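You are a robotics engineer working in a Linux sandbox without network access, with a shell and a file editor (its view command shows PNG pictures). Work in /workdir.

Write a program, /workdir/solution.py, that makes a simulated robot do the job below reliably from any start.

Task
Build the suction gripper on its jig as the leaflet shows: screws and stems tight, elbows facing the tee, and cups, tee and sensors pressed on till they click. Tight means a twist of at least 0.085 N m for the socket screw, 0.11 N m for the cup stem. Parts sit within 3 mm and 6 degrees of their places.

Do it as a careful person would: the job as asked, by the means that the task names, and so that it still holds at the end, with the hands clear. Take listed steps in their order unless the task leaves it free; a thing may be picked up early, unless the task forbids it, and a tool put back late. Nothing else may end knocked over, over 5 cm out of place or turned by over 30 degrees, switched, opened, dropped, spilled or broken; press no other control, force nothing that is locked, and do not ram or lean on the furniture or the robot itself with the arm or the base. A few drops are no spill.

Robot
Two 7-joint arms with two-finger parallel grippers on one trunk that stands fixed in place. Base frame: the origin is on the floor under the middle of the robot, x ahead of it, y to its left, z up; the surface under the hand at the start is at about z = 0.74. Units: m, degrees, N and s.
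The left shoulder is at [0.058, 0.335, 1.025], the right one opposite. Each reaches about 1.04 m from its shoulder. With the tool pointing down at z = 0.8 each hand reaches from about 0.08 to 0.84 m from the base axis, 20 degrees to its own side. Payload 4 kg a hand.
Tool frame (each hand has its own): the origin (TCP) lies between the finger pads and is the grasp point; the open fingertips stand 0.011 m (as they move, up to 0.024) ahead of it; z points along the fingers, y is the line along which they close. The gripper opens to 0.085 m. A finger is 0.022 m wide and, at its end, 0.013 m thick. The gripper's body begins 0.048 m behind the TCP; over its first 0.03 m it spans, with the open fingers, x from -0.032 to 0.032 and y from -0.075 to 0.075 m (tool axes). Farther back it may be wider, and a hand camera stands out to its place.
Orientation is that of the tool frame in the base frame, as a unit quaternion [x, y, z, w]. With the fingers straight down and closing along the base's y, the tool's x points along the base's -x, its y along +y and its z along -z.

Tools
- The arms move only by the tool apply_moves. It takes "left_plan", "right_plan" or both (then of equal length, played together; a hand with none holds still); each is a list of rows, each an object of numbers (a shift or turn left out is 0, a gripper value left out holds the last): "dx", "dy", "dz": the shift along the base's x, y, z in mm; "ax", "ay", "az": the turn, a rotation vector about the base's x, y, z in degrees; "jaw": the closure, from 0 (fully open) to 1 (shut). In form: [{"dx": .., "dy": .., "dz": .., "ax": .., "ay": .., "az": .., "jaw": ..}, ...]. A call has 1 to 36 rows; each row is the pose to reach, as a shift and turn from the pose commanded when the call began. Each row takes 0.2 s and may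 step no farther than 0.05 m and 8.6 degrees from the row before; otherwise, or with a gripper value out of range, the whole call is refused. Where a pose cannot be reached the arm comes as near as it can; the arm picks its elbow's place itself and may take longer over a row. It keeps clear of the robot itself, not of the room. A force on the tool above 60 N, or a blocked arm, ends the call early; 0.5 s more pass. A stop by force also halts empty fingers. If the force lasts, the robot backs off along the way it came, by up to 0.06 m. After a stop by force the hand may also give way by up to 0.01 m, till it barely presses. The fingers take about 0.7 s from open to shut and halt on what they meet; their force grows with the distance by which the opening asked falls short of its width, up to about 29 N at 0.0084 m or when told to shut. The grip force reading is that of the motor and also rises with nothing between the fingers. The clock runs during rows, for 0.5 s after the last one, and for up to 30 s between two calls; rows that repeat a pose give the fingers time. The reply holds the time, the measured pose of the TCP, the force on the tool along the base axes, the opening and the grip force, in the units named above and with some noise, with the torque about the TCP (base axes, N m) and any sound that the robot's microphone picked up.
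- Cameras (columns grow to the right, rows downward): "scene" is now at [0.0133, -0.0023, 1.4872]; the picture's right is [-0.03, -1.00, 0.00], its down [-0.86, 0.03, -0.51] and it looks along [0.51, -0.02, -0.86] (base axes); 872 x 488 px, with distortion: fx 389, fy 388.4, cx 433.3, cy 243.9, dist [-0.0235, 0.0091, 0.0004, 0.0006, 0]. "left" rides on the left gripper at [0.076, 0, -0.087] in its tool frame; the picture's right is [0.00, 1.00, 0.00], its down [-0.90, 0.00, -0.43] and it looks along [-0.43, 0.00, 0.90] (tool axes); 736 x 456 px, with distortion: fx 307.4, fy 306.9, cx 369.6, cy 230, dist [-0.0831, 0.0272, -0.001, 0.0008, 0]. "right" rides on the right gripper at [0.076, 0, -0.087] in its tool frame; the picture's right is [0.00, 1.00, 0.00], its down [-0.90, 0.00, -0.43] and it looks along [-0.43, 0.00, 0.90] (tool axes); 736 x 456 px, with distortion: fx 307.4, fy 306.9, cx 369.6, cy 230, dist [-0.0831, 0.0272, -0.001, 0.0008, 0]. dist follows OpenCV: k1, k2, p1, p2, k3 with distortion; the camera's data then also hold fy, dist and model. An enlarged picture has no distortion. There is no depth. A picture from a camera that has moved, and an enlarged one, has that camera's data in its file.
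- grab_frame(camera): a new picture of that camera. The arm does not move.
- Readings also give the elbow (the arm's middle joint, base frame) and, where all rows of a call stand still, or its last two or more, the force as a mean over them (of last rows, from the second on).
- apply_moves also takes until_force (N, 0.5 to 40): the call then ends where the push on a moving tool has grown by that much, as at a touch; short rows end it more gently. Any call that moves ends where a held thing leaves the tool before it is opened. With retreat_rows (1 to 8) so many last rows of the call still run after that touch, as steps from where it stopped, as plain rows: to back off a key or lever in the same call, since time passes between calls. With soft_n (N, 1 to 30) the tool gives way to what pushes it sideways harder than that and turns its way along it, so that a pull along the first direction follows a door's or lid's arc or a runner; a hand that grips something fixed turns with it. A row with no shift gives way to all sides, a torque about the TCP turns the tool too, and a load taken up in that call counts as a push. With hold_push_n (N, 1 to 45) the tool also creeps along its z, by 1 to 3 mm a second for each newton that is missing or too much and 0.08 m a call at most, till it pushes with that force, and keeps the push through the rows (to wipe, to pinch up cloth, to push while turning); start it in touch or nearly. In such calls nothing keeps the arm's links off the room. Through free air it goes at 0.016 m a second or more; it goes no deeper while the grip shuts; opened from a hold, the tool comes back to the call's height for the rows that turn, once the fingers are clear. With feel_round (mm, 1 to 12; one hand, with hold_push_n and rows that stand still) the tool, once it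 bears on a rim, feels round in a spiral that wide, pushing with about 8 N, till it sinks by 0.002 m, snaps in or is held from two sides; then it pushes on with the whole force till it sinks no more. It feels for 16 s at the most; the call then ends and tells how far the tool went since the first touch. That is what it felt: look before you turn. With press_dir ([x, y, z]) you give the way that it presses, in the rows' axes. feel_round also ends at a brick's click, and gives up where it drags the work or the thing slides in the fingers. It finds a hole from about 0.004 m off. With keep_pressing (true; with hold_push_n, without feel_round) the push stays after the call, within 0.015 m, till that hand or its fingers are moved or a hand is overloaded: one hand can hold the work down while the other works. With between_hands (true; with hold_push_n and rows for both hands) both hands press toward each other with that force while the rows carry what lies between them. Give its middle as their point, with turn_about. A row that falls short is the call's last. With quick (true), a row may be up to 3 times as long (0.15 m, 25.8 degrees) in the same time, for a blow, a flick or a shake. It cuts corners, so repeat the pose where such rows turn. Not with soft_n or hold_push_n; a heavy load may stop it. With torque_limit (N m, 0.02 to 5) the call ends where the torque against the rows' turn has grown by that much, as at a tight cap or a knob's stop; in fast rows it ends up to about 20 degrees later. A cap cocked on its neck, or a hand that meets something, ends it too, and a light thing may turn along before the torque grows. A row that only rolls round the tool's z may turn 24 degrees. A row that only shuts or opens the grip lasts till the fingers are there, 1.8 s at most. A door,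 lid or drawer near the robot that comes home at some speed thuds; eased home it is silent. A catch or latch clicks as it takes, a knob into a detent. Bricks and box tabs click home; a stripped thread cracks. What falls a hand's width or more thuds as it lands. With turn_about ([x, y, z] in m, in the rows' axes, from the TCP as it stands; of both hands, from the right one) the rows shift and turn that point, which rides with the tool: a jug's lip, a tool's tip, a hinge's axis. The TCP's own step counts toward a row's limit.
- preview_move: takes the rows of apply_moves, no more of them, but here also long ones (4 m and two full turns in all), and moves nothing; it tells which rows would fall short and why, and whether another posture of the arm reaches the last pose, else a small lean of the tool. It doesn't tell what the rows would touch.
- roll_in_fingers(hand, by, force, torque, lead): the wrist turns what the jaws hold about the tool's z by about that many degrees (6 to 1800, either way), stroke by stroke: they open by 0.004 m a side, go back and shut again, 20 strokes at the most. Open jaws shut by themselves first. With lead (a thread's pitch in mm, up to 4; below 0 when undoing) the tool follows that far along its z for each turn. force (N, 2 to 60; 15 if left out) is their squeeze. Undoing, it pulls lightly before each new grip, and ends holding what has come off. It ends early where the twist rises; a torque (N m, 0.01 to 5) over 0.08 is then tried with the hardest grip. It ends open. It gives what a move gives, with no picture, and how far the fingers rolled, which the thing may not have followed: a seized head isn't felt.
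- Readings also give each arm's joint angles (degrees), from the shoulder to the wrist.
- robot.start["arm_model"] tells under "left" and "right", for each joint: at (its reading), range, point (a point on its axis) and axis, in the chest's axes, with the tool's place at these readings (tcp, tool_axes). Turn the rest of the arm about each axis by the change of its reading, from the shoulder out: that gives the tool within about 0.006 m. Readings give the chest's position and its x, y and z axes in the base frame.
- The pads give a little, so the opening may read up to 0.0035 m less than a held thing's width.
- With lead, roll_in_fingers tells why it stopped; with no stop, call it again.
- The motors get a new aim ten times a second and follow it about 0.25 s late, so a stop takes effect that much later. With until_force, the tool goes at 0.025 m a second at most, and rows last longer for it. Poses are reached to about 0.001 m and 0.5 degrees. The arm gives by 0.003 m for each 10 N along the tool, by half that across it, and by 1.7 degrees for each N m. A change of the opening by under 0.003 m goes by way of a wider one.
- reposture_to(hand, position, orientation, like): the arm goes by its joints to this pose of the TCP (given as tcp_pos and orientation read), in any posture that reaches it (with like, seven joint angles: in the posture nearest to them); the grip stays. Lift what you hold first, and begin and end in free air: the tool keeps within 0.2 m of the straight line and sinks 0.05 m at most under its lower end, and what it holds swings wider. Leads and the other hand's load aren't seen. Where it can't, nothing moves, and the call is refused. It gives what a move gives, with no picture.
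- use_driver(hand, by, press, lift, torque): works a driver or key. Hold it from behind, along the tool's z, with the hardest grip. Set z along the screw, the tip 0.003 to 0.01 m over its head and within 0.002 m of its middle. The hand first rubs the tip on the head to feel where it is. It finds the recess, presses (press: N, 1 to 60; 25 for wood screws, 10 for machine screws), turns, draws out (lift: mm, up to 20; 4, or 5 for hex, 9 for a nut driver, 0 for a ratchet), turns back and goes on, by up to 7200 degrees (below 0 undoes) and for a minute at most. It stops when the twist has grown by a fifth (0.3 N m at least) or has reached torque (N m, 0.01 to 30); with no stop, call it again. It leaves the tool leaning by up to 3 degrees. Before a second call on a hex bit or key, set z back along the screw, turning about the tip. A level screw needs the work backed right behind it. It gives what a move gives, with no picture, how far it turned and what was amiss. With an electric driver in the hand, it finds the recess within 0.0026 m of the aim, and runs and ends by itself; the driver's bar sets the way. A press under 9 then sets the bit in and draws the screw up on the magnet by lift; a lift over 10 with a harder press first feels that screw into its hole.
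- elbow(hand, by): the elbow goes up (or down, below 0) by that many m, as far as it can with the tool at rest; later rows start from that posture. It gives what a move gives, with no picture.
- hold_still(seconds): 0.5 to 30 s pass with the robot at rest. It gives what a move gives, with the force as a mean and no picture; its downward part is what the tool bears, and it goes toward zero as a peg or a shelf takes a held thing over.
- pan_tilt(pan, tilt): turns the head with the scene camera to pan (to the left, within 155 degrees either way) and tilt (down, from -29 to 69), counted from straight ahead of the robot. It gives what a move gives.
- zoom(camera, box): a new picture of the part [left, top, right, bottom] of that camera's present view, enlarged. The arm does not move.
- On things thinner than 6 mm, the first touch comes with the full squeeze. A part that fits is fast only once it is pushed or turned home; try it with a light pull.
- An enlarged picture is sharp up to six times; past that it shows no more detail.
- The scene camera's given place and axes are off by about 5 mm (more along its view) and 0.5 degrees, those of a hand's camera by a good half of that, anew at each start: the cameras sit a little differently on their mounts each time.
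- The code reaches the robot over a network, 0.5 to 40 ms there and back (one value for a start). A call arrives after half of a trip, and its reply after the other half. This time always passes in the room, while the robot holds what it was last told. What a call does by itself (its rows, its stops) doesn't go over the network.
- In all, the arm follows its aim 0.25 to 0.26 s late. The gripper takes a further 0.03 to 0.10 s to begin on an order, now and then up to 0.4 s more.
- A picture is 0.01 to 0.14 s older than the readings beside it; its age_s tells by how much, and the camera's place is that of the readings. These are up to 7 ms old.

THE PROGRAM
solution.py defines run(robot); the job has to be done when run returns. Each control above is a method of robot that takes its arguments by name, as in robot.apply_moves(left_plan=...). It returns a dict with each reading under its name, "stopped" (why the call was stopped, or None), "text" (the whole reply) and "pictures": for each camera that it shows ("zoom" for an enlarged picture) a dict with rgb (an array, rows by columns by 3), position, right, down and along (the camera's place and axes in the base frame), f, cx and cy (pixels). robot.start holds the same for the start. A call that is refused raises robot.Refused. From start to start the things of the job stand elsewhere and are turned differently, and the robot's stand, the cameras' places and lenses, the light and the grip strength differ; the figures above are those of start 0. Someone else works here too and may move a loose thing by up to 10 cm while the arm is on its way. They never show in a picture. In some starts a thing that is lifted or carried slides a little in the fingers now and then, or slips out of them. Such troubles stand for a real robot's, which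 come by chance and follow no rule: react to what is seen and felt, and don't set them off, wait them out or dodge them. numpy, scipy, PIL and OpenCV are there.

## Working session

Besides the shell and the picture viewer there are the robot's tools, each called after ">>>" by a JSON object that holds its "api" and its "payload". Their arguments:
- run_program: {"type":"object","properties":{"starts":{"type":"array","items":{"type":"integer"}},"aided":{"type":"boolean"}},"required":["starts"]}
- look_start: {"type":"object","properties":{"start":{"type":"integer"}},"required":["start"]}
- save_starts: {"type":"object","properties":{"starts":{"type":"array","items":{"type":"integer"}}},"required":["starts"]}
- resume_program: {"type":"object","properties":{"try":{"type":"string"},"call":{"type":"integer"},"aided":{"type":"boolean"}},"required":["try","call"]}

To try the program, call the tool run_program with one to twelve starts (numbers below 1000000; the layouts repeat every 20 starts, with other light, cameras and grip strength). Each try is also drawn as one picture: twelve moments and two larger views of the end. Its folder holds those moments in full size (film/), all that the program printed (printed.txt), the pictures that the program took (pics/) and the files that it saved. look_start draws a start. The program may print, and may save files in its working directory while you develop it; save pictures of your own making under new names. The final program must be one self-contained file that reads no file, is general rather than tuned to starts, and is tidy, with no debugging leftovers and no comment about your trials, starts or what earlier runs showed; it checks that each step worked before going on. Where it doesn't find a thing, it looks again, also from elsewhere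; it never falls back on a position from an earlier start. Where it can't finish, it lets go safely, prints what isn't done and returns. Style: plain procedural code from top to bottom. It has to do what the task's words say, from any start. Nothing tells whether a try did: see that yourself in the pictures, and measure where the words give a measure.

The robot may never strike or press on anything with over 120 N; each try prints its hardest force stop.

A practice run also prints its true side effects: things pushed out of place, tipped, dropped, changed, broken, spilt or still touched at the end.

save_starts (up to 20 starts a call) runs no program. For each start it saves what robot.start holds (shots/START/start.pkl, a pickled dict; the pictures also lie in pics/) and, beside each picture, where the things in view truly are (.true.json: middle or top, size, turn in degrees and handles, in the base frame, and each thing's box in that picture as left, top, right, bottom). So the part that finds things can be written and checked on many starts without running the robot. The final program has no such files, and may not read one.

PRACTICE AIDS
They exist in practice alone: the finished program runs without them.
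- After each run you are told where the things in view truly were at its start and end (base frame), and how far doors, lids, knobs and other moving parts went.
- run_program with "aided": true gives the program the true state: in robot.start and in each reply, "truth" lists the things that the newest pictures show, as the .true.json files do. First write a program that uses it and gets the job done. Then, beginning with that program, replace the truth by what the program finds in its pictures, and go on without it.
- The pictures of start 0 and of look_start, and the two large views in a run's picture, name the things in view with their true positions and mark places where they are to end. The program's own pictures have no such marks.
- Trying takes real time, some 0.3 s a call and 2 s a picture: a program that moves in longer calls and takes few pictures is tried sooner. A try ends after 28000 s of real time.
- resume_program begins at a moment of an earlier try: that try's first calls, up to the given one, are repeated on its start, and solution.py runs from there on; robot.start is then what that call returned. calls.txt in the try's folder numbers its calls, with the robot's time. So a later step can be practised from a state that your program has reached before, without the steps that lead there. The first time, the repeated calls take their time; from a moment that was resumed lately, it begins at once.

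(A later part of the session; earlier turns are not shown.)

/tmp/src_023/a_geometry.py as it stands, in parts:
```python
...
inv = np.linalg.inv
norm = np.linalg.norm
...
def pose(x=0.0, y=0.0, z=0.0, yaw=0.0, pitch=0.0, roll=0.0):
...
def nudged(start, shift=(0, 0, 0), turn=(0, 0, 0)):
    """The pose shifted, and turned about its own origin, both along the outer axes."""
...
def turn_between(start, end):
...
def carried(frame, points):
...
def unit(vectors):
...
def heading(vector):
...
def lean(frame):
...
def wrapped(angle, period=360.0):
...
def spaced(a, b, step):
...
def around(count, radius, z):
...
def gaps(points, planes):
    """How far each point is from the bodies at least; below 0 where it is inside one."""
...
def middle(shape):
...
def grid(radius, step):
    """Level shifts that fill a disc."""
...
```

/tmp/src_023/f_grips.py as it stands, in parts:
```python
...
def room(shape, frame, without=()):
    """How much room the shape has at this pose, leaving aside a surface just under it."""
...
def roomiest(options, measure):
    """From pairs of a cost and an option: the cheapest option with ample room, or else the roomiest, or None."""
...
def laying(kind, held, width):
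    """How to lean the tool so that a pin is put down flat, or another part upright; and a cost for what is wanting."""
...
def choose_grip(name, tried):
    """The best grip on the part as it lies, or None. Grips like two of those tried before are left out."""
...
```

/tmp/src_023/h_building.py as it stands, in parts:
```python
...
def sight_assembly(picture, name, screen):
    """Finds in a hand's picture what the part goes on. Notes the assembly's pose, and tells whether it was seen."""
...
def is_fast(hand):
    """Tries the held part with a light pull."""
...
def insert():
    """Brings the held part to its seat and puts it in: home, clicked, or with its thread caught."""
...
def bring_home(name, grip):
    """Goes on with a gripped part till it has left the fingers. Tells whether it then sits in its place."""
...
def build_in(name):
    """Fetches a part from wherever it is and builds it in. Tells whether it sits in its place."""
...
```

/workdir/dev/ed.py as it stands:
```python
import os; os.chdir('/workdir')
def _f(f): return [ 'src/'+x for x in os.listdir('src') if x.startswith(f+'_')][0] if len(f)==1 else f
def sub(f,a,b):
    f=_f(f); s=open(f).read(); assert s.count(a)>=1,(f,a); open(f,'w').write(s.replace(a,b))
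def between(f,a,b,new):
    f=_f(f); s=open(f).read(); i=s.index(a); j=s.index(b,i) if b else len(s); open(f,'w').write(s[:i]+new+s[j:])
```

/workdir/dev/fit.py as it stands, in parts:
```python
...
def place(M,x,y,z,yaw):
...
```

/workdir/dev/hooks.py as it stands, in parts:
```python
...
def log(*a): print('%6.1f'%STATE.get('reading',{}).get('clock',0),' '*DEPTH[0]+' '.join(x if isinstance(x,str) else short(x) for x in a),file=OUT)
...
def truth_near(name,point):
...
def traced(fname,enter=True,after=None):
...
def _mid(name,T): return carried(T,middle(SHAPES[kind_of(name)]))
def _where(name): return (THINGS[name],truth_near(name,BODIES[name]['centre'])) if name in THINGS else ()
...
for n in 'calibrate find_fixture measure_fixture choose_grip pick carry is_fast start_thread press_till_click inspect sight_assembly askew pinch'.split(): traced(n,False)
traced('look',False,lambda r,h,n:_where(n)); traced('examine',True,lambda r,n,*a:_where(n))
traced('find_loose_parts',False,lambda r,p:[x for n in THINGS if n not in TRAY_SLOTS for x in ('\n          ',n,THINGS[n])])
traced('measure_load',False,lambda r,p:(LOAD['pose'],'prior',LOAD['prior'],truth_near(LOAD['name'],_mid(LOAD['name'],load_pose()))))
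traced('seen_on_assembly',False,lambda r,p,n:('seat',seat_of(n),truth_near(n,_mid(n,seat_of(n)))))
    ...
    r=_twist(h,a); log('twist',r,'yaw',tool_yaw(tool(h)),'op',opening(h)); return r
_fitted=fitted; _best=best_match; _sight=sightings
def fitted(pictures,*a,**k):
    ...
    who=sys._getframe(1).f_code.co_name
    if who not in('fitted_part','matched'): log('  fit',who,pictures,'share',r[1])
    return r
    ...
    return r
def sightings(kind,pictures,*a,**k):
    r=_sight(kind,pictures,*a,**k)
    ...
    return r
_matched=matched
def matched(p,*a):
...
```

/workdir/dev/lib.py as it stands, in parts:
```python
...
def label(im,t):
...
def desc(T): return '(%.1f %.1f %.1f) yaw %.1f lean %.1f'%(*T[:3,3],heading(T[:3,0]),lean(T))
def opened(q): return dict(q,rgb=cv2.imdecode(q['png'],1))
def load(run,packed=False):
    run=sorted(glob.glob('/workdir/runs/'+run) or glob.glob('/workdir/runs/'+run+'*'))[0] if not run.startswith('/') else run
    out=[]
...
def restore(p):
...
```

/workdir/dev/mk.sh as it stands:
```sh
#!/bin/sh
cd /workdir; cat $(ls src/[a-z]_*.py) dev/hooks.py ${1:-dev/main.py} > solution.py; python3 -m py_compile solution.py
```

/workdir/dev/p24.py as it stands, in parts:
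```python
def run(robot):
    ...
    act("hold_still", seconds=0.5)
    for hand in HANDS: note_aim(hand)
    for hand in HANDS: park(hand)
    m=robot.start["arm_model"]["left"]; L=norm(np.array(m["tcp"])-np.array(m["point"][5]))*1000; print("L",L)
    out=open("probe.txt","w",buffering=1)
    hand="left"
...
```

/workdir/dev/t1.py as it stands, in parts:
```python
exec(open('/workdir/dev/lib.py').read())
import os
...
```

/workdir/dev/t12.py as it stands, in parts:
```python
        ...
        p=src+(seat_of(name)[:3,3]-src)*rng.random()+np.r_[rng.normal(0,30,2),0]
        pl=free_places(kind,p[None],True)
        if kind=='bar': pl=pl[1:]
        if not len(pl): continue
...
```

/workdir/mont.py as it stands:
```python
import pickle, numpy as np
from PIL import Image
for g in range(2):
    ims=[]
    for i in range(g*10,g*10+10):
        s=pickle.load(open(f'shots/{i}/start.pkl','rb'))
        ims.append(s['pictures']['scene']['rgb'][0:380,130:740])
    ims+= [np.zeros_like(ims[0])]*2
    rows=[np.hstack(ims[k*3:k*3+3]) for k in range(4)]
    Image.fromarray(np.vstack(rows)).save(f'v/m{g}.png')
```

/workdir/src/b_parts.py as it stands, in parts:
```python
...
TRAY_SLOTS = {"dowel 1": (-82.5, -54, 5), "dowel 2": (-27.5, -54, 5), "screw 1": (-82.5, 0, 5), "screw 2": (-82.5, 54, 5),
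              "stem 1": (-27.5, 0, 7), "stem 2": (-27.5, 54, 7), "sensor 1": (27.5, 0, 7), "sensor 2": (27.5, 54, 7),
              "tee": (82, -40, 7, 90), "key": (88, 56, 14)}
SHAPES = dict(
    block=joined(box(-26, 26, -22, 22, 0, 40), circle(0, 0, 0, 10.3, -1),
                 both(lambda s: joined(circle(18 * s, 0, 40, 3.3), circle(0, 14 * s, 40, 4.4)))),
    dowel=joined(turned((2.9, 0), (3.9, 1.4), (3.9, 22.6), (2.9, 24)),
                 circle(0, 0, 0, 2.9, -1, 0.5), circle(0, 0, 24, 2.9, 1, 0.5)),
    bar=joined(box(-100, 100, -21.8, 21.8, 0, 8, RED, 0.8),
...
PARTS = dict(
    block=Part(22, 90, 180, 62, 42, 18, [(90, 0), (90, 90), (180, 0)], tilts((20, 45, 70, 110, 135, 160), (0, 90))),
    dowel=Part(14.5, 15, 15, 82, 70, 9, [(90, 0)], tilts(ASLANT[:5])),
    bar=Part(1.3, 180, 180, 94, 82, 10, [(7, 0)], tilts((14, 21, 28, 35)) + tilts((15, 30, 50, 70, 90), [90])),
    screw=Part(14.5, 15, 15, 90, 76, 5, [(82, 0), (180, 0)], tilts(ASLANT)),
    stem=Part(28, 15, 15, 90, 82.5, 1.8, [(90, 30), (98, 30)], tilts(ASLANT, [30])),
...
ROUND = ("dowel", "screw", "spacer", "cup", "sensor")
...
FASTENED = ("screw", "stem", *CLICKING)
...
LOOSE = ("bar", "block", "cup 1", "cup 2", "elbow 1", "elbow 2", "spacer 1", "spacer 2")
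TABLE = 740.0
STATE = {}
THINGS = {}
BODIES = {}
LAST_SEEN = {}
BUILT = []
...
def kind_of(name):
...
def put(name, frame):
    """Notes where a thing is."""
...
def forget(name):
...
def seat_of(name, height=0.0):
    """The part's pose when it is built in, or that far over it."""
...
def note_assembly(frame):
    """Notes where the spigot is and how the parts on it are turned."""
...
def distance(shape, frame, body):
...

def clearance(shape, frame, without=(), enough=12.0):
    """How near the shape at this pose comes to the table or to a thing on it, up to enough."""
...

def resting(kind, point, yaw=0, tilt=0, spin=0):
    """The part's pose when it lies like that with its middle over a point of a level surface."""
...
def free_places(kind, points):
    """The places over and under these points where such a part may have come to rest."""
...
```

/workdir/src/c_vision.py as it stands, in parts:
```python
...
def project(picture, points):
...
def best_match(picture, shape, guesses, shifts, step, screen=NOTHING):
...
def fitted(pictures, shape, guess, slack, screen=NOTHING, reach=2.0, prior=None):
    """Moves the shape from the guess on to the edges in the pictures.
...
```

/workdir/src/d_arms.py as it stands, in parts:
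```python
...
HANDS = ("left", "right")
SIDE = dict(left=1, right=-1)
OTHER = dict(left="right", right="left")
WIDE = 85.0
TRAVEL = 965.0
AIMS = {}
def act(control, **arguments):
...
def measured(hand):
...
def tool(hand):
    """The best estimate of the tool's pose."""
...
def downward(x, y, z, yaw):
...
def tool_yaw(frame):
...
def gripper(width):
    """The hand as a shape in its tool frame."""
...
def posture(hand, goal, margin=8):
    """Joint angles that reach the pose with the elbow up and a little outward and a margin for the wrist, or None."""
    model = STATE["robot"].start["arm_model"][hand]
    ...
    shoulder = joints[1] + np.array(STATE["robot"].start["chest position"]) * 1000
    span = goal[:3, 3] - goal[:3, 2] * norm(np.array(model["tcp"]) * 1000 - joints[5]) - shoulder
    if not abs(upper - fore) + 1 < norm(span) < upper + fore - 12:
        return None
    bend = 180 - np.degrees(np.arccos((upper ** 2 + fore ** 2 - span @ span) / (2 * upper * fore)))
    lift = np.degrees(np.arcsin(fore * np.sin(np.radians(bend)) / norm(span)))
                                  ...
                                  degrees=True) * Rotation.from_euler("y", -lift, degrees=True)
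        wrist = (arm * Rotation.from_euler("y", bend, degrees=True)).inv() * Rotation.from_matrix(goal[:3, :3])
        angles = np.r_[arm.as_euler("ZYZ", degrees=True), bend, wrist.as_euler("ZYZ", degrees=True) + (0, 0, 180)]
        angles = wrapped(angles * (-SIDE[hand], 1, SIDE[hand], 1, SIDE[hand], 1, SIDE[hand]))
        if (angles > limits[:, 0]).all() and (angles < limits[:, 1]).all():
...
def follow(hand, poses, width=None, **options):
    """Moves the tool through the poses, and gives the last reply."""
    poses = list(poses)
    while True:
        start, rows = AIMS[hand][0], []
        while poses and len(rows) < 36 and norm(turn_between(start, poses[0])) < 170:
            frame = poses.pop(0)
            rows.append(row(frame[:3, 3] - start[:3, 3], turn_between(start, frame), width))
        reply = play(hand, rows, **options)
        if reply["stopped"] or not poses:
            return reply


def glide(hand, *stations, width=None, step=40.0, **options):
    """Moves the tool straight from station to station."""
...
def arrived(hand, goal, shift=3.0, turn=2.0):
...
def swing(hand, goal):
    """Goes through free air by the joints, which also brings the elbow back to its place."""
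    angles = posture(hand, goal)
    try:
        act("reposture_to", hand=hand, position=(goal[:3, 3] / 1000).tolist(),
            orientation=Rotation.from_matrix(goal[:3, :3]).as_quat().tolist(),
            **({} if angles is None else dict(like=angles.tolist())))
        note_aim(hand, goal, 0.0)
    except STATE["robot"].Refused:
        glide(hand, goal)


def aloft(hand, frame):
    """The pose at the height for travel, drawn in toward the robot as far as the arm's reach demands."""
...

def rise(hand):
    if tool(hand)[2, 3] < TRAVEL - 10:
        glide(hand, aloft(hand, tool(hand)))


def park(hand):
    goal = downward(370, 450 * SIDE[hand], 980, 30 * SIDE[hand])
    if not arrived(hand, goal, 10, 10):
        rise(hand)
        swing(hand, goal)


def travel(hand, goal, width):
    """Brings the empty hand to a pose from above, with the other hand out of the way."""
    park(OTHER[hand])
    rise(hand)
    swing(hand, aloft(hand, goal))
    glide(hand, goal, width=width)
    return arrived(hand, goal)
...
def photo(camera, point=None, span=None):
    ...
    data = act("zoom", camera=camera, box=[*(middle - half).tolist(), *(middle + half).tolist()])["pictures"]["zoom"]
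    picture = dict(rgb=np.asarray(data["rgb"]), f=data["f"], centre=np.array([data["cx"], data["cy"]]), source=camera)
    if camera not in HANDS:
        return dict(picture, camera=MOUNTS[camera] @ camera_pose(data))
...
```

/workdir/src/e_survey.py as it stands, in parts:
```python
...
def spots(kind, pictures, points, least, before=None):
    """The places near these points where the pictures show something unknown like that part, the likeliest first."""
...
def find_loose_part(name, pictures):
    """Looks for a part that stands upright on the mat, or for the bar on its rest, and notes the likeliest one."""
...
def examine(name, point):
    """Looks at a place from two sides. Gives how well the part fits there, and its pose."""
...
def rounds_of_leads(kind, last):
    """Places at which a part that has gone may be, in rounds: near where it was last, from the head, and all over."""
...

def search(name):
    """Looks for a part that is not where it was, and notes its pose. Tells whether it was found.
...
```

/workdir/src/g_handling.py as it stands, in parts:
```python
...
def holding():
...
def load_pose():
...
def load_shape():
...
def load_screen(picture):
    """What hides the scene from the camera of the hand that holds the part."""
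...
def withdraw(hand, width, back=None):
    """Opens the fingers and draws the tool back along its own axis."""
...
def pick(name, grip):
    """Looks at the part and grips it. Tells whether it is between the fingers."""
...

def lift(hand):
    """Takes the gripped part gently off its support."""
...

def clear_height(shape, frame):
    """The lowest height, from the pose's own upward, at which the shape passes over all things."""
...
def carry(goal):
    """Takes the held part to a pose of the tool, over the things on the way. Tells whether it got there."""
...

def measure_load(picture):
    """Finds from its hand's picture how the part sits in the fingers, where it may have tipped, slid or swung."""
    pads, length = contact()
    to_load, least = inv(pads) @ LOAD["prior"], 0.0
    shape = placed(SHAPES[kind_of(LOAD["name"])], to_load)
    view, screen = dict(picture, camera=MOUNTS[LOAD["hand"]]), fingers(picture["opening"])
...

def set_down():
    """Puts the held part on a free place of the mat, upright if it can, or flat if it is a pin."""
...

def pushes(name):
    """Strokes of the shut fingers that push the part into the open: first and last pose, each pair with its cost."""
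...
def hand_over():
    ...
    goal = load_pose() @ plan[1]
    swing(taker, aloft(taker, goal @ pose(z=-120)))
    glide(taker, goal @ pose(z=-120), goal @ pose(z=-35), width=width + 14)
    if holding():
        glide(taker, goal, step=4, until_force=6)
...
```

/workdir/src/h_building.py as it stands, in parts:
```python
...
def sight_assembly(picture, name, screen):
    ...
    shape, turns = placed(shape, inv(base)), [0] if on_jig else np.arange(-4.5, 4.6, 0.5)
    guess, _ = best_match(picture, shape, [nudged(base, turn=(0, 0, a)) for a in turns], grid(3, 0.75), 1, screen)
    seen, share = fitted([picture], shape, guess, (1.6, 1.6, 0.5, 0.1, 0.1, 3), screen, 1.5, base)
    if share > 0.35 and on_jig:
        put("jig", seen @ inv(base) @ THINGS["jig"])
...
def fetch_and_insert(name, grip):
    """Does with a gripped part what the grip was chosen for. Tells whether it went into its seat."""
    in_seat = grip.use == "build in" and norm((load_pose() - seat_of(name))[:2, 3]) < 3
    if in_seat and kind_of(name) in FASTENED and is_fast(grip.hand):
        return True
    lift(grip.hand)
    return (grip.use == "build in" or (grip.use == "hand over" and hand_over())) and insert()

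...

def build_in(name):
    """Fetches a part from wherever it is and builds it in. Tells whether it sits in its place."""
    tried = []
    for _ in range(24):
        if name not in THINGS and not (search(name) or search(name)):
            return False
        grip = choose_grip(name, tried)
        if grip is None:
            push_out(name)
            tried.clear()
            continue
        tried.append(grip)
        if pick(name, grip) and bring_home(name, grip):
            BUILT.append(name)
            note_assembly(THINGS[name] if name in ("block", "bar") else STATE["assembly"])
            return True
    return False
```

```bash
cd /workdir; cat dev/rl.sh dev/ev.py dev/ds.py dev/t17.py
```

```text
#!/bin/sh
# recovery log: dev/rl.sh RUN t0 t1 [n]
/workdir/dev/sl.sh $1 $2 $3 'fit |< carry.*True|sightings|> search|< search|> examine|> insert|> set_down|< set_down|measure_load|sight_assembly.*True|push_down|< inspect' | sed -E 's/choose_grip (bar|block|tee|\w+ [12]) .*\] = /choose /; s/choose_grip (bar|block|tee|\w+ [12]) .*/choose .../; s/< //; s/\.[0-9]+//g' | cut -c1-140 | head -${4:-30}
# per-run evaluation from the aided log
import sys,re,glob
for run in sorted(glob.glob('/workdir/runs/'+sys.argv[1]+'*'),key=lambda r:int(r.split('start')[-1])):
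    L=open(run+'/out.txt').read().splitlines(); out=[]; name=None; y0=None; t0=0; ev=[]
    def flush(t):
        if name: out.append('%s:%d%s'%(name.replace(' ','')[:2]+name[-1]*name[-1].isdigit(),t-t0,'['+','.join(ev)+']' if ev else ''))
    t=0
    for l in L:
        try: t=float(l[:6])
        except ValueError: pass
        m=re.search(r'> build_in #\d+ (.*)',l)
        if m: flush(t); name=m.group(1).strip(); t0=t; ev=[]; n=0
        if '< askew' in l and name: flush(t); name=None
        m=re.search(r'< askew (.*) = (\S+)',l)
        if m: out.append('ask %s=%s'%(m.group(1)[:2],m.group(2)))
        if '< measure_load' in l:
            n+=1; m=re.search(r'TRUE .* y(\S+) t',l); y0=float(m.group(1)) if m else None
        if '< insert' in l:
            if n>1: ev.append('%dtries'%n)
            if 'False' in l: ev.append('insF')
            n=0
        for k,v in (('left the tool','LEFT'),('< look.*False','lookF'),('> search','search'),('> push_out','PUSH'),('FORCED','F!'),('FAILED','FAILED'),('< examine = False','exF'),('> hand_over','ho'),('< hand_over = False','hoF'),('> set_down','sd'),('tighten = False','TIGHTF'),('choose_grip.*= None','gripNone'),('feel_round','feel'),('start_thread.*False','threadF'),('till_click.*False','clickF'),('seen_on_assembly.*= None','unseen'),('sight_assembly.*= False','noasm'),('thud','thud'),('crack','CRACK'),('blocked|60 N','BLOCK'),('< pick.*False','pickF')):
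            if re.search(k,l):
                m=re.match(v+r'(\d*)$',ev[-1]) if ev else None
                if m: ev[-1]=v+str(int(m.group(1) or 1)+1)
                else: ev.append(v)
        m=re.search(r'< ended (screw|stem) .*TRUE .* y(\S+) t',l)
        if m and y0 is not None: ev.append('%d°'%((y0-float(m.group(2))+(180 if m.group(1)=='stem' else 0))%360-(180 if m.group(1)=='stem' else 0))); y0=None
    flush(t)
    print(run.split('/')[-1],'%ds'%t,' '.join(out),'|',open(run+'/printed.txt').read().strip().splitlines()[-1][:200])
# dataset of searches/examines from runs -> /tmp/ds.pkl
import sys,re; sys.path.insert(0,'/workdir/dev')
from lib import *
EX=[];DET=[]
for run in sorted(glob.glob('/workdir/runs/02[2-9]_*')):
    P=load(run,True); txt=open(run+'/out.txt').read().splitlines(); name=None; first=[p for p in P if p['tag']=='overview'][:3]
    for p in first: p['camera']=P[-1]['scene_mount']@p['camera']
    def truths(p,name):
        w={'dowel':'pin'}.get(kind_of(name),kind_of(name))
        ts=[t for t in p['truth'] or [] if t['name'].endswith(w)]
        known=[carried(T,middle(SHAPES[kind_of(n)])) for n,T in p['things'].items() if kind_of(n)==kind_of(name)]
        return [t for t in ts if all(norm(np.array(t['centre'])*1000-k)>8 for k in known)]
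    cur=None
    for l in txt:
        m=re.search(r'> build_in #\d+ (.*)',l)
        if m: name=m[1].strip()
        m=re.search(r'> examine #(\d+) (\w+(?: \d)?) \[(.*?)\] ?(\d+)?',l)
        if m:
            ps=[p for p in P if p['tag']=='examine' and p['call']>int(m[1])][:2]
            cur=dict(run=run.split('/')[-1],name=m[2],point=np.array(m[3].split(','),float),radius=int(m[4] or 20),pics=ps)
            continue
        if '< examine' in l and cur:
            t=float(l[:6]); cur['pics']=[p for p in cur['pics'] if p['reading']['clock']<=t+.1]; cur['old']=l.split('=')[1].strip()[:90]
            if cur['pics']:
                ts=sorted([t for p in cur['pics'] for t in truths(p,cur['name'])],key=lambda t:norm((np.array(t['centre'])*1000-cur['point'])[:2]))
                cur['truth']=ts[0] if ts and norm((np.array(ts[0]['centre'])*1000-cur['point'])[:2])<60 else None; EX.append(cur)
            cur=None
        m=re.search(r'sightings \[(.*?)\]',l)
        if m and cur is None and name:
            ps=[P[int(x[3:])] for x in m[1].split()]
            if DET and DET[-1]['pics'][0] is ps[0]: continue
            ts=[t for p in ps for t in truths(p,name) if (abs(project(p,np.array(t['centre'])*1000)/p['size']-.5)<.5).all()]
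            if ts: DET.append(dict(run=run.split('/')[-1],name=name,pics=ps,truths=ts,before=first if len(ps)==3 else None))
pickle.dump((EX,DET),open('/tmp/ds.pkl','wb')); print(len(EX),sum(e['truth'] is not None for e in EX),len(DET),sum(len(d['pics'])==3 for d in DET))
import os,sys; sys.path.insert(0,'/workdir/dev')
from lib import *
EX,DET=pickle.load(open('/tmp/ds.pkl','rb')); seen=set(); R=collections.defaultdict(list); t0=time.time()
for k,d in enumerate(DET):
    kind=kind_of(d['name']); pos=[np.array(t['centre'])*1000 for t in d['truths']]; head=len(d['pics'])==3
    key=(d['run'],d['name'],tuple(pos[0]//8),head)
    if key in seen or (not head and 'H' in os.environ) or (d['run']=='023_start24' and d['pics'][0]['n']>66) or (sys.argv[1:] and kind not in sys.argv[1:]): continue
    ps=[opened(p) for p in d['pics']]; restore(ps[0])
    if not head and min(norm((q-ps[0]['point'])[:2]) for q in pos)>135: continue
    seen.add(key)
    S=list(itertools.islice(spots(kind,ps,work_area(3) if head else ps[0]['point']+grid(140,3)),8))
    hit=[(i,s,min(norm((q-x)[:2]) for q in pos)) for i,(s,x) in enumerate(S) if min(norm((q-x)[:2]) for q in pos)<12+size_of(kind)/4]
    false=[s for s,x in S if min(norm((q-x)[:2]) for q in pos)>25+size_of(kind)]
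    R[kind,head].append('%s%d/%d'%('#%d:'%k+('MISS ' if not hit else 'r%d '%hit[0][0]) if not hit or hit[0][0] else '',1000*hit[0][1] if hit else 0,1000*false[0] if false else 0)+('(%d)'%hit[0][2] if hit and hit[0][2]>12 else ''))
for k in sorted(R): print(k,' '.join(R[k]))
print(time.time()-t0)
```

```bash
cd /workdir; python3 dev/ev.py 022 | cut -c1-900; grep -c "sight_assembly.*= False" runs/02[23]*/out.txt | tr '\n' ' '
```

```text
022_start4 1317s bl:54 do1:32 do2:21 ba:28[2tries] sc1:232[pickF,search,210°] sc2:172[209°] st1:93[-9°] st2:91[-7°] el1:35 el2:27 sp1:24 sp2:23 cu1:22 cu2:22 te:291[clickF7,7tries,insF,sd,ho] se1:29 se2:37 ask ba=0.07 ask el=6.55 ask el=-6.30 ask el=0.88 ask el=-0.11 | The gripper is built.
022_start5 1383s bl:42 do1:21 do2:26[2tries] ba:30 sc1:130[LEFT,204°] sc2:612[LEFT,insF,search,pickF,search,pickF,search,pickF,search,LEFT,pickF,search,pickF,search,ho,hoF,search,pickF,search,ho,2tries,LEFT,203°] st1:102[-6°] st2:91[-5°] el1:26 el2:37 sp1:32 sp2:37 cu1:22 cu2:22 te:43 se1:27 se2:43 ask ba=0.16 ask el=0.84 ask el=0.77 | The gripper is built.
022_start6 1119s bl:51 do1:33 do2:21 ba:29[2tries] sc1:119[LEFT,209°] sc2:331[LEFT,insF,search,sd,ho,2tries,203°] st1:89[-5°] st2:86[-11°] el1:28 el2:42[2tries] sp1:35 sp2:38 cu1:23 cu2:24 te:44 se1:29 se2:35 ask ba=-0.80 ask ba=-0.57 ask el=0.92 ask el=-1.14 | The gripper is built.
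022_start7 1281s bl:52 do1:32 do2:20 ba:1155[LEFT,insF,search,gripNone,search,pickF,search,gripNone,search,gripNone,search,gripNone,search,gripNone,search,gripNone,search,gripNone,search,gripNone,search,gripNone,search,gripNone,search,gripNone,search,gripNone,search,gripNone,search,gripNone] | Not done: bar is not built in; screw 1 is not built in; screw 2 is not built in; stem 1 is not built in; stem 2 is not built in; elbow 1 is not built in; elbow 2 is not built in; spacer 1 is not built
022_start8 1420s bl:53 do1:46[feel,3tries] do2:21 ba:22 sc1:125[208°] sc2:124[LEFT,212°] st1:89[-1°] st2:80[-7°] el1:26 el2:207[search] sp1:33 sp2:139[search] cu1:219[clickF2,feel,clickF5,7tries,insF,sd] cu2:24 te:47 se1:30 se2:40[2tries] ask ba=-0.71 ask el=5.39 ask el=-0.50 ask el=-0.20 | The gripper is built.
022_start9 1342s bl:131[LEFT,insF,search] do1:36 do2:21 ba:24 sc1:158[LEFT,202°] sc2:439[LEFT,insF,search,pickF,search,pickF,search,lookF,pickF,search,sd,ho,209°] st1:97[-7°] st2:89[-6°] el1:36 el2:38 sp1:70[sd] sp2:165[LEFT,thud,insF,unseen,search,pickF15] | Not done: spacer 2 is not built in; cup 1 is not built in; cup 2 is not built in; tee is not built in; sensor 1 is not built in; sensor 2 is not built in
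022_start10 1900s bl:51 do1:35 do2:20 ba:1773[LEFT,insF,search,exF7,search,exF8] | Not done: bar is not built in; screw 1 is not built in; screw 2 is not built in; stem 1 is not built in; stem 2 is not built in; elbow 1 is not built in; elbow 2 is not built in; spacer 1 is not built
022_start11 998s bl:59 do1:36 do2:21 ba:34[3tries] sc1:140[210°] sc2:116[LEFT,210°] st1:90[-6°] st2:83[-8°] el1:39 el2:107[lookF,pickF,search] sp1:24 sp2:23 cu1:23 cu2:22 te:44 se1:31 se2:44 ask ba=-0.81 ask ba=-0.27 ask el=-0.19 ask el=0.55 | The gripper is built.
022_start12 983s bl:63[2tries] do1:24 do2:51[feel,3tries] ba:23 sc1:114[LEFT,205°] sc2:121[2tries,208°] st1:84[-3°] st2:90[2tries,-3°] el1:40 el2:26 sp1:24 sp2:62[insF,search,LEFT] cu1:22 cu2:34[2tries] te:44 se1:28 se2:35 ask ba=-1.10 ask ba=-0.85 ask ba=-0.82 ask ba=-0.66 ask el=0.44 ask el=0.06 | The gripper is built.
022_start13 1281s bl:53 do1:33 do2:27[2tries] ba:21 sc1:139[328°] sc2:118[LEFT,208°] st1:91[-8°] st2:83[-8°] el1:87[lookF,pickF,search] el2:33 sp1:23 sp2:22 cu1:33 cu2:285[pickF,clickF,feel,clickF2,feel,clickF2,7tries,insF,sd,feel,clickF,feel,5tries] te:42 se1:29 se2:33 ask ba=-0.85 ask ba=0.48 ask el=0.88 ask el=3.15 ask el=-0.67 | The gripper is built.
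022_start14 944s bl:55 do1:36 do2:21 ba:24 sc1:119[209°] sc2:185[206°] st1:89[-11°] st2:89[-5°] el1:37 el2:27 sp1:24 sp2:26 cu1:22 cu2:25 te:43 se1:29 se2:33 ask ba=1.42 ask ba=-0.31 ask el=1.19 ask el=-0.63 | The gripper is built.
022_start15 887s bl:52 do1:36 do2:22 ba:23 sc1:126[222°] sc2:140[207°] st1:90[-6°] st2:85[-7°] el1:36 el2:28 sp1:28 sp2:25 cu1:21 cu2:24 te:43 se1:28 se2:41 ask ba=-0.11 ask el=0.23 ask el=0.29 | The gripper is built.
runs/022_start10/out.txt:0 runs/022_start11/out.txt:0 runs/022_start12/out.txt:0 runs/022_start13/out.txt:0 runs/022_start14/out.txt:0 runs/022_start15/out.txt:0 runs/022_start4/out.txt:0 runs/022_start5/out.txt:0 runs/022_start6/out.txt:0 runs/022_start7/out.txt:0 runs/022_start8/out.txt:0 runs/022_start9/out.txt:0 runs/023_start16/out.txt:0 runs/023_start17/out.txt:0 runs/023_start18/out.txt:0 runs/023_start19/out.txt:0 runs/023_start20/out.txt:1 runs/023_start21/out.txt:0 runs/023_start22/out.txt:0 runs/023_start23/out.txt:0 runs/023_start24/out.txt:4 runs/023_start25/out.txt:0 runs/023_start26/out.txt:0 runs/023_start27/out.txt:0 
```

```bash
cd /workdir; cat > /tmp/e1.py <<'EOF'
exec(open('/workdir/dev/ed.py').read())
sub('d','''    span = goal[:3, 3] - goal[:3, 2] * norm(np.array(model["tcp"]) * 1000 - joints[5]) - shoulder
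    if not abs(upper - fore) + 1 < norm(span) < upper + fore - 12:
        return None
''','''    wrist = goal[:3, 3] - goal[:3, 2] * norm(np.array(model["tcp"]) * 1000 - joints[5])
    span, trunk = wrist - shoulder, 120 + 0.7 * max(-SIDE[hand] * wrist[1] - 100, 0)
    if wrist[0] < trunk or not abs(upper - fore) + 1 < norm(span) < upper + fore - 12:
        return None
''')
sub('d','''        wrist = (arm * Rotation.from_euler("y", bend, degrees=True)).inv() * Rotation.from_matrix(goal[:3, :3])
        angles = np.r_[arm.as_euler("ZYZ", degrees=True), bend, wrist.as_euler("ZYZ", degrees=True) + (0, 0, 180)]
''','''        rest = (arm * Rotation.from_euler("y", bend, degrees=True)).inv() * Rotation.from_matrix(goal[:3, :3])
        angles = np.r_[arm.as_euler("ZYZ", degrees=True), bend, rest.as_euler("ZYZ", degrees=True) + (0, 0, 180)]
''')
sub('d','''    """Joint angles that reach the pose with the elbow up and a little outward and a margin for the wrist, or None."""''',
'''    """Joint angles for the pose with the elbow up, the arm off the trunk and a margin for the last joint, or None."""''')
sub('d','''    """Moves the tool through the poses, and gives the last reply."""''','''    """Moves the tool through the poses till it is stopped or falls short, and gives the last reply."""''')
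sub('d','''        if reply["stopped"] or not poses:
            return reply
''','''        if reply["stopped"] or not poses or not arrived(hand, frame, 5, 2):
            return reply
''')
sub('d','''        start, rows = AIMS[hand][0], []
        while poses and len(rows) < 36 and norm(turn_between(start, poses[0])) < 170:
''','''        start, rows = AIMS[hand][0], []
        while poses and len(rows) < 36 and norm(turn_between(start, poses[0])) < 170:
''')
between('d','def rise(hand):','def park(','''def rise(hand):
    """Lifts the tool to the height for travel; if the arm is in its own way, then farther out and upright."""
    start = tool(hand)
    for goal in (start, downward(start[0, 3] + 40, *start[1:3, 3], tool_yaw(start))):
        if tool(hand)[2, 3] < TRAVEL - 10:
            glide(hand, aloft(hand, goal))


''')
sub('d','''    angles = posture(hand, goal)
    try:
        act("reposture_to",''','''    angles = posture(hand, goal)
    rise(hand)
    if tool(hand)[2, 3] < TRAVEL - 40:
        raise Stuck(f"the {hand} hand cannot be lifted")
    try:
        act("reposture_to",''')
sub('d','''    if not arrived(hand, goal, 10, 10):
        rise(hand)
        swing(hand, goal)
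''','''    if not arrived(hand, goal, 10, 10):
        swing(hand, goal)
''')
sub('d','''    park(OTHER[hand])
    rise(hand)
    swing(hand, aloft(hand, goal))
''','''    park(OTHER[hand])
    swing(hand, aloft(hand, goal))
''')
sub('d','''    """Goes through free air by the joints, which also brings the elbow back to its place."""
    angles = posture(hand, goal)
    rise(hand)
    if tool(hand)[2, 3] < TRAVEL - 40:
        raise Stuck(f"the {hand} hand cannot be lifted")
    try:
''','''    """Rises and goes through free air by the joints, which also brings the elbow back to its place."""
    angles = posture(hand, goal)
    rise(hand)
    if tool(hand)[2, 3] < TRAVEL - 40:
        return
    try:
''')
between('g','def lift(hand):','def clear_height(','''def way_out(hand):
    """A shift that takes the gripped part off its support and out from under whatever stands over it."""
    start, shape, hop = AIMS[hand][0], load_shape(), np.array([0, 0, 4])
    plain = (0, 0, 14) if lean(start) > 170 else 60 * unit(np.array([0, 0, 0.2]) - start[:3, 2])
    least = clearance(shape, nudged(start, hop), enough=1) - 1
    for way in (np.array(plain), *(way for length in (15, 30, 50, 80) for way in around(12, length, 4))):
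        shifts = (*spaced(hop, way, 6), *spaced(way, way + (0, 0, 140), 6))
        if all(clearance(shape, nudged(start, shift), enough=1) > least for shift in shifts):
            return hop, way
    return hop, plain


def lift(hand, shifts):
    start = AIMS[hand][0]
    glide(hand, *(nudged(start, shift) for shift in shifts), step=4, until_force=15)


''')
sub('h','''    in_seat = grip.use == "build in" and norm((load_pose() - seat_of(name))[:2, 3]) < 3
    if in_seat and kind_of(name) in FASTENED and is_fast(grip.hand):
        return True
    lift(grip.hand)
''','''    in_seat = grip.use == "build in" and norm((load_pose() - seat_of(name))[:2, 3]) < 3
    if in_seat and kind_of(name) in FASTENED and is_fast(grip.hand):
        return True
    lift(grip.hand, [(0, 0, 14)] if in_seat else way_out(grip.hand))
''')
between('g','def set_down():','def pushes(','''def room_to_set_down(goal):
    """How much room the hand has to put its part down at this pose, and to come back for it from any side."""
    if posture(LOAD["hand"], goal, 20) is None or posture(LOAD["hand"], goal @ pose(z=-70)) is None:
        return 0.0
    shape, frame = SHAPES[kind_of(LOAD["name"])], goal @ LOAD["pose"]
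    space = apart_from_things(shape, frame, (), 9 * AMPLE) / 9
    return space > 1 and min(space, room(load_shape(), goal), room(load_shape(), goal @ pose(z=-70)))


def set_down():
    """Puts the held part on a free place of the mat, upright if it can, or flat if it is a pin."""
    name, hand, corners, options = LOAD["name"], LOAD["hand"], load_shape()["corners"], []
    leaning, _ = laying(kind_of(name), LOAD["pose"], LOAD["width"])
    for x, y, turn in itertools.product(range(-85, 191, 45), range(-300, 301, 50), range(-135, 181, 45)):
        goal = pose(yaw=tool_yaw(tool(hand)) + turn) @ leaning
        centre = carried(goal @ LOAD["pose"], middle(SHAPES[kind_of(name)]))
        goal = nudged(goal, (*THINGS["jig"][:2, 3] + (x, y) - centre[:2], TABLE + 1 - carried(goal, corners)[:, 2].min()))
        options.append((norm(goal[:3, 3] - tool(hand)[:3, 3]) + abs(turn), goal))
    for _ in range(2):
        goal = roomiest(options, room_to_set_down)
        if goal is None or carry(nudged(goal, (0, 0, 10))) or not holding():
            break
        options = [option for option in options if norm((option[1] - goal)[:3, 3]) > 80]
    if holding():
        glide(hand, nudged(AIMS[hand][0], (0, 0, TABLE - 1 - carried(tool(hand), corners)[:, 2].min())),
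              step=1.5, until_force=3)
    LAST_SEEN[name] = carried(load_pose(), middle(SHAPES[kind_of(name)]))
    withdraw(hand, LOAD["width"] + 16)


''')
between('b','def clearance(','def resting(','''def apart_from_things(shape, frame, without, enough):
    """How near the shape at this pose comes to a thing, up to enough."""
    bodies = [body for name, body in BODIES.items() if name not in without]
    for body, rough in zip(bodies, gaps(carried(inv(frame), [body["centre"] for body in bodies]), shape["planes"])):
        if rough - body["radius"] < enough:
            enough = min(enough, distance(shape, frame, body))
    return enough


def clearance(shape, frame, without=(), enough=12.0):
    """How near the shape at this pose comes to the table or to a thing on it, up to enough."""
    return apart_from_things(shape, frame, without, min(carried(frame, shape["corners"])[:, 2].min() - TABLE, enough))


''')
between('e','def search(name):','','''def search(name, failures):
    """Looks for a part that is not where it was, and notes its pose. Tells whether it was found.

    Each failure to grip it at a place makes that place less likely. A loose part that was thought to be
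    in the same place must have been pushed off, and is forgotten.
    """
    kind, visited, best = kind_of(name), [], (0.0, None)
    for count, leads in enumerate(rounds_of_leads(kind, LAST_SEEN.get(name, THINGS["jig"][:3, 3]))):
        for point in leads:
            if all(norm(point - other) > 12 for other in visited):
                visited.append(point)
                fit, frame = examine(name, point)
                doubt = 0.08 * sum(norm((place - point)[:2]) < 25 for place in failures)
                best = max(best, (fit - min(doubt, 0.3), frame), key=lambda pair: pair[0])
            if best[0] > LIKELY:
                break
        if best[0] > (LIKELY if count < 4 else POSSIBLE):
            put(name, best[1])
            for other in [other for other in LOOSE if other in THINGS and other not in (name, *BUILT)]:
                if distance(SHAPES[kind], THINGS[name], BODIES[other]) < -2.5:
                    forget(other)
            return True
    return False
''')
between('h','def build_in(name):','','''def build_in(name):
    """Fetches a part from wherever it is and builds it in. Tells whether it sits in its place."""
    tried, failures = [], []
    for _ in range(24):
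        if name not in THINGS and not (search(name, failures) or search(name, [])):
            return False
        grip = choose_grip(name, tried)
        if grip is None:
            push_out(name)
            tried.clear()
            continue
        tried.append(grip)
        if not pick(name, grip):
            failures.append(LAST_SEEN[name])
        elif bring_home(name, grip):
            BUILT.append(name)
            note_assembly(THINGS[name] if name in ("block", "bar") else STATE["assembly"])
            return True
    return False
''')
sub('h','''    guess, _ = best_match(picture, shape, [nudged(base, turn=(0, 0, a)) for a in turns], grid(3, 0.75), 1, screen)
    seen, share = fitted([picture], shape, guess, (1.6, 1.6, 0.5, 0.1, 0.1, 3), screen, 1.5, base)
''','''    guesses = [nudged(base, turn=(0, 0, angle)) for angle in turns]
    guess, _ = best_match(picture, shape, guesses, grid(3, 0.75), 1, screen)
    seen, share = fitted([picture], shape, guess, (1.6, 1.6, 0.5, 0.1, 0.1, 3), screen, 1.5, base)
    if share < 0.35:
        guess, _ = best_match(picture, shape, guesses, grid(30, 1.5), 1.5, screen)
        seen, share = fitted([picture], shape, guess, (1.6, 1.6, 0.5, 0.1, 0.1, 3), screen, 2)
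        share -= 0.2
''')
sub('h','''        measure_load(picture)
        sight_assembly(picture, name, load_screen(picture))
        if lean(LOAD["pose"]) < 150:
            return False
''','''        measure_load(picture)
        if lean(LOAD["pose"]) < 150 or not sight_assembly(picture, name, load_screen(picture)):
            return False
''')
EOF
python3 /tmp/e1.py; grep -n "sight_assembly.*= False" -B6 -A8 runs/023_start20/out.txt | cut -c1-200; grep -h "fit sight_assembly" runs/02[23]*/out.txt | awk '{print $NF}' | sort -n | head -30 | tr '\n' ' '
```

```text
391- 649.8  < pick bar [build in left (560.8 35.9 779.4 y-108.6 l180.0) 43.60 14] = True 
392- 651.1  > insert #288
393- 656.6    FORCED drop bar at (-1.4 -17.0 102.6 y-1.8 l0.3)
394- 656.6   < carry (409.5 50.7 866.2 y-90.0 l180.0) = False 
395- 656.6  < insert = False 
396- 658.6       fit sight_assembly [pic73] share 0.21
397: 658.6    < sight_assembly pic73 bar . = False 
398- 658.6   < seen_on_assembly pic73 bar = None seat (409.5 50.4 822.0 y90.0 l0.0) TRUE [46.5, -0.4, -66.0] y-92.0 t0 
399- 665.3       fit sight_assembly [pic74] share 0.94
400- 665.3    < sight_assembly pic74 bar . = True 
401- 665.3      fit match seen_on_assembly 0.09
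402- 665.3      fit seen_on_assembly [pic74] share 0.15
403- 665.3   < seen_on_assembly pic74 bar = None seat (409.8 50.5 822.0 y90.0 l0.0) TRUE [46.2, -0.5, -66.0] y-92.0 t0 
404- 665.3  < inspect left bar 1 = None 
405- 665.3  > search #298 bar
0.00 0.01 0.02 0.04 0.21 0.51 0.53 0.54 0.58 0.60 0.61 0.61 0.61 0.61 0.62 0.62 0.63 0.64 0.64 0.64 0.64 0.64 0.65 0.65 0.65 0.65 0.65 0.65 0.66 0.66 
```

```bash
cd /workdir; cat > /tmp/e2.py <<'EOF'
exec(open('/workdir/dev/ed.py').read())
sub('d','''    if tool(hand)[2, 3] < TRAVEL - 40:
        return
    try:
''','''    if tool(hand)[2, 3] < TRAVEL - 40:
        return False
    try:
''')
sub('d','''    except STATE["robot"].Refused:
        glide(hand, goal)
''','''    except STATE["robot"].Refused:
        glide(hand, goal)
    return arrived(hand, goal, 30, 15)
''')
sub('d','''    swing(hand, aloft(hand, goal))
    glide(hand, goal, width=width)
    return arrived(hand, goal)
''','''    if swing(hand, aloft(hand, goal)):
        glide(hand, goal, width=width)
    return arrived(hand, goal)
''')
sub('g','''    swing(taker, aloft(taker, goal @ pose(z=-120)))
    glide(taker, goal @ pose(z=-120), goal @ pose(z=-35), width=width + 14)
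''','''    if not swing(taker, aloft(taker, goal @ pose(z=-120))):
        return False
    glide(taker, goal @ pose(z=-120), goal @ pose(z=-35), width=width + 14)
''')
f='dev/hooks.py'
sub(f,"traced('look',False,lambda r,h,n:_where(n)); traced('examine',True,lambda r,n,*a:_where(n))",
 "traced('look',False,lambda r,h,n:_where(n)); traced('examine',True,lambda r,n,p:(truth_near(n,p if r[1] is None else _mid(n,r[1])),)); traced('way_out',False)")
sub(f,"traced('find_loose_parts',False,lambda r,p:[x for n in THINGS if n not in TRAY_SLOTS for x in ('\\n          ',n,THINGS[n])])",
 "traced('find_loose_part',False,lambda r,n,p:_where(n))")
sub(f,"; _sight=sightings","; _spots=spots")
between(f,"def sightings(","_matched=matched","""def spots(kind,pictures,*a,**k):
    r=_spots(kind,pictures,*a,**k)
    log('  spots',pictures,*[str(x.round().astype(int).tolist()) for x in r]); return r
""")
sub(f,"if who not in('fitted_part','matched')","if who not in('fitted_part','matched')")
sub('dev/ev.py',"('< examine = False','exF')",r"('< examine = \\[0\\.','exF')".replace('\\\\','\\'))
sub('dev/rl.sh',"|sightings|","|find_loose|")
sub('dev/ds.py',"m=re.search(r'sightings \\[(.*?)\\]',l)","m=re.search(r'(?:sightings|spots) \\[(.*?)\\]',l)")
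sub('dev/t12.py',"pl=free_places(kind,p[None],True)","pl=free_places(kind,p[None])")
sub('dev/t12.py',"if kind=='bar': pl=pl[1:]","if kind=='bar': pl=pl[:1] if len(pl) and pl[0][2]<741 else pl[1:]")
EOF
python3 /tmp/e2.py; grep -n exF dev/ev.py | cut -c1-260; cat > dev/t19.py <<'EOF'
# find_loose_part on recorded survey pictures
import sys; sys.path.insert(0,'/workdir/dev')
from lib import *
runs=sorted(glob.glob('/workdir/runs/02[1235-9]_*'))
for run in runs[int(sys.argv[1])::int(sys.argv[2])]:
    P=load(run,True); ps=[opened(p) for p in P if p['tag']=='overview'][:3]
    later=next(p for p in P if 'tee' in p['things']); restore(later)
    for p in ps: p['camera']=later['scene_mount']@p['camera']
    for n in (*LOOSE,'rest'): forget(n)
    T=[t for p in ps for t in p['truth'] or []]; out=[]; t0=time.time()
    for n in LOOSE:
        find_loose_part(n,ps)
        if n not in THINGS: out.append(n+' NONE'); continue
        c=[t for t in T if t['name'].endswith(kind_of(n))]; m=BODIES[n]['centre']
        if not c: out.append(n+'?'); continue
        t=min(c,key=lambda t:norm(np.array(t['centre'])*1000-m)); e=norm(np.array(t['centre'])*1000-m)
        dy=0 if kind_of(n) in ROUND else wrapped(heading(THINGS[n][:3,0])-t['yaw'],PARTS[kind_of(n)].period)
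        out.append('%.0f'%e+('/%.0f'%dy if abs(dy)>5 else '')+('<'+n if e>7 or abs(dy)>12 else ''))
    print(run.split('/')[-1],'%.0fs'%(time.time()-t0),' '.join(out),flush=True)
EOF
export OMP_NUM_THREADS=1; (python3 dev/t19.py 0 2 > /tmp/a0 2>&1 &  python3 dev/t19.py 1 2 > /tmp/a1 2>&1; wait); cat /tmp/a0 /tmp/a1
```

```text
22:        for k,v in (('left the tool','LEFT'),('< look.*False','lookF'),('> search','search'),('> push_out','PUSH'),('FORCED','F!'),('FAILED','FAILED'),('< examine = \[0\.','exF'),('> hand_over','ho'),('< hand_over = False','hoF'),('> set_down','sd'),('tight
Traceback (most recent call last):
  File "/workdir/dev/t19.py", line 8, in <module>
    for p in ps: p['camera']=later['scene_mount']@p['camera']
                             ~~~~~^^^^^^^^^^^^^^^
KeyError: 'scene_mount'
Traceback (most recent call last):
  File "/workdir/dev/t19.py", line 8, in <module>
    for p in ps: p['camera']=later['scene_mount']@p['camera']
                             ~~~~~^^^^^^^^^^^^^^^
KeyError: 'scene_mount'
```

```bash
cd /workdir; sed -i 's/02\[1235-9\]_/02[235-9]_/' dev/t19.py; export OMP_NUM_THREADS=1; (python3 dev/t19.py 0 2 > /tmp/a0 2>&1 &  python3 dev/t19.py 1 2 > /tmp/a1 2>&1; wait); cat /tmp/a0 /tmp/a1
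```

```text
022_start10 28s 2 block NONE 1 0 1 elbow 2 NONE 1 0
022_start12 26s 0 block NONE 1 cup 2 NONE elbow 1 NONE elbow 2 NONE spacer 1 NONE spacer 2 NONE
022_start14 22s 1 block NONE cup 1 NONE cup 2 NONE 2 elbow 2 NONE 1 spacer 2 NONE
022_start4 28s 1 1 1 0 1 1 0 1
022_start6 23s 1 block NONE 1 cup 2 NONE 2 1 1 2
022_start8 26s 1 1 1 1 elbow 1 NONE elbow 2 NONE 1 1
023_start16 26s 2 2 2 1 1 2 0 1
023_start18 28s 0 block NONE cup 1 NONE cup 2 NONE 1 elbow 2 NONE 1 1
023_start20 23s 0 block NONE 2 1 2/10 1 2 1
023_start22 27s 1 1 2 1 1 elbow 2 NONE 0 1
023_start24 25s 1 1 1 1 1 2 2 spacer 2 NONE
023_start26 24s 0 block NONE 1 3 1 2 0 2
022_start11 24s 2 block NONE 1 cup 2 NONE 1/11 elbow 2 NONE 1 2
022_start13 27s 3 3 4 cup 2 NONE 6 3 2 2
022_start15 24s 1 2 2 cup 2 NONE 2 elbow 2 NONE 1 spacer 2 NONE
022_start5 21s bar NONE block NONE 2 cup 2 NONE 1 1 0 2
022_start7 24s 2 block NONE 2 cup 2 NONE 2 5/6 2 spacer 2 NONE
022_start9 27s 2 3 1 1 3 2 1 4
023_start17 28s 2 2 1 2 2 2 2 1
023_start19 22s 1 block NONE cup 1 NONE cup 2 NONE 10/127<elbow 1 elbow 2 NONE spacer 1 NONE spacer 2 NONE
023_start21 23s 1 3 cup 1 NONE cup 2 NONE 3 8/-99<elbow 2 2 spacer 2 NONE
023_start23 26s 1 1 1 0 1 1 spacer 1 NONE spacer 2 NONE
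023_start25 24s bar NONE block NONE 5 cup 2 NONE 2 6 5 spacer 2 NONE
023_start27 28s 2 1 1 cup 2 NONE 1 1 1 spacer 2 NONE
```

```bash
cd /workdir; cat > /tmp/e3.py <<'EOF'
exec(open('/workdir/dev/ed.py').read())
sub('d','''    picture = dict(rgb=np.asarray(data["rgb"]), f=data["f"], centre=np.array([data["cx"], data["cy"]]), source=camera)
''','''    picture = dict(rgb=np.asarray(data["rgb"]), f=data["f"], centre=np.array([data["cx"], data["cy"]]), source=camera,
                   hands={hand: measured(hand) for hand in HANDS})
''')
sub('e','''    for hand in HANDS:
        pieces = carried(measured(hand), gripper(WIDE)["corners"]).reshape(-1, 8, 3)
''','''    for hand, frame in picture["hands"].items():
        pieces = carried(frame, gripper(WIDE)["corners"]).reshape(-1, 8, 3)
''')
sub('dev/lib.py',"def opened(q): return dict(q,rgb=cv2.imdecode(q['png'],1))","""def opened(q):
    keep=STATE.get('reading'); STATE['reading']=q['reading']; hands={h:measured(h) for h in HANDS}; STATE['reading']=keep
    return dict(q,rgb=cv2.imdecode(q['png'],1),hands=hands)""")
EOF
python3 /tmp/e3.py; export OMP_NUM_THREADS=1; (python3 dev/t19.py 0 2 > /tmp/a0 2>&1 &  python3 dev/t19.py 1 2 > /tmp/a1 2>&1; wait); cat /tmp/a0 /tmp/a1
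```

```text
022_start10 29s 2 1 1 0 2 1 1 0
022_start12 28s 0 1 1 0 1 1 1 1
022_start14 22s 1 1 1 2 2 1 1 1
022_start4 24s 1 1 1 0 1 1 0 1
022_start6 27s 1 2 1 2 1 2 1 2
022_start8 26s 1 1 1 1 elbow 1 NONE elbow 2 NONE 1 1
023_start16 22s 2 2 2 1 1 2 0 1
023_start18 29s 0 2 1 1 1 1 1 1
023_start20 24s 0 2 2 1 2 1 2 1
023_start22 27s 1 1 2 1 1 1 0 1
023_start24 25s 1 1 1 1 1 2 2 spacer 2 NONE
023_start26 20s 0 3 1 3 1 2 0 2
022_start11 26s 2 2 1 1 1/11 elbow 2 NONE 1 2
022_start13 27s 3 3 6 4 6 3 2 2
022_start15 24s 1 2 2 2 2 2 1 spacer 2 NONE
022_start5 22s 1 1 2 2 1 1 0 2
022_start7 27s 2 1 2 2 2 5/6 2 2
022_start9 23s 2 3 1 1 3 2 1 4
023_start17 25s 2 2 1 2 2 2 2 1
023_start19 23s 1 2 1 cup 2 NONE 2 10/127<elbow 2 0 2
023_start21 28s 1 3 3 3 3 8/-99<elbow 2 2 3
023_start23 26s 1 1 1 0 1 1 0 spacer 2 NONE
023_start25 28s 4 1 5 5 2 13/102<elbow 2 5 spacer 2 NONE
023_start27 22s 2 1 1 1 1 1 1 1
```

```bash
cd /workdir; cat > dev/t20.py <<'EOF'
import sys; sys.path.insert(0,'/workdir/dev')
from lib import *
ims=[]
for a in sys.argv[1:]:
    run,kind=a.split(':'); P=load(run,True); ps=[opened(p) for p in P if p['tag']=='overview'][:3]
    later=next(p for p in P if 'tee' in p['things']); restore(later)
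    for p in ps: p['camera']=later['scene_mount']@p['camera']
    T={tuple(np.round(t['centre'],2)):t for p in P for t in p['truth'] or [] if t['name'].endswith(kind) and t['centre'][2]<.76 and p['n']<25}
    for t in T.values():
        c=np.array(t['centre'])*1000
        p=min(ps,key=lambda p:abs(project(p,c)/p['size']-.5).max()); u=project(p,c); k=4
        im=cv2.warpAffine(p['rgb'],np.array([[k,0,150-u[0]*k],[0,k,150-u[1]*k]]),(300,300),flags=cv2.INTER_CUBIC)
        old=[n for n in later['things'] if kind_of(n)==kind and norm(BODIES[n]['centre']-c)<8]
        ims.append(label(im,'%s %s %s'%(run[-7:],(c-THINGS['jig'][:3,3])[:2].round(),'old ok' if old else 'old missed')))
while len(ims)%5: ims.append(ims[0]*0)
cv2.imwrite('/workdir/v.png',np.vstack([np.hstack(ims[i:i+5]) for i in range(0,len(ims),5)])[...,::-1])
EOF
python3 dev/t20.py 022_start8:elbow 022_start11:elbow 023_start19:elbow 023_start21:elbow 023_start25:elbow 023_start24:spacer 022_start15:spacer 023_start23:spacer 023_start25:spacer 023_start19:cup
```

```text
(no output)
```

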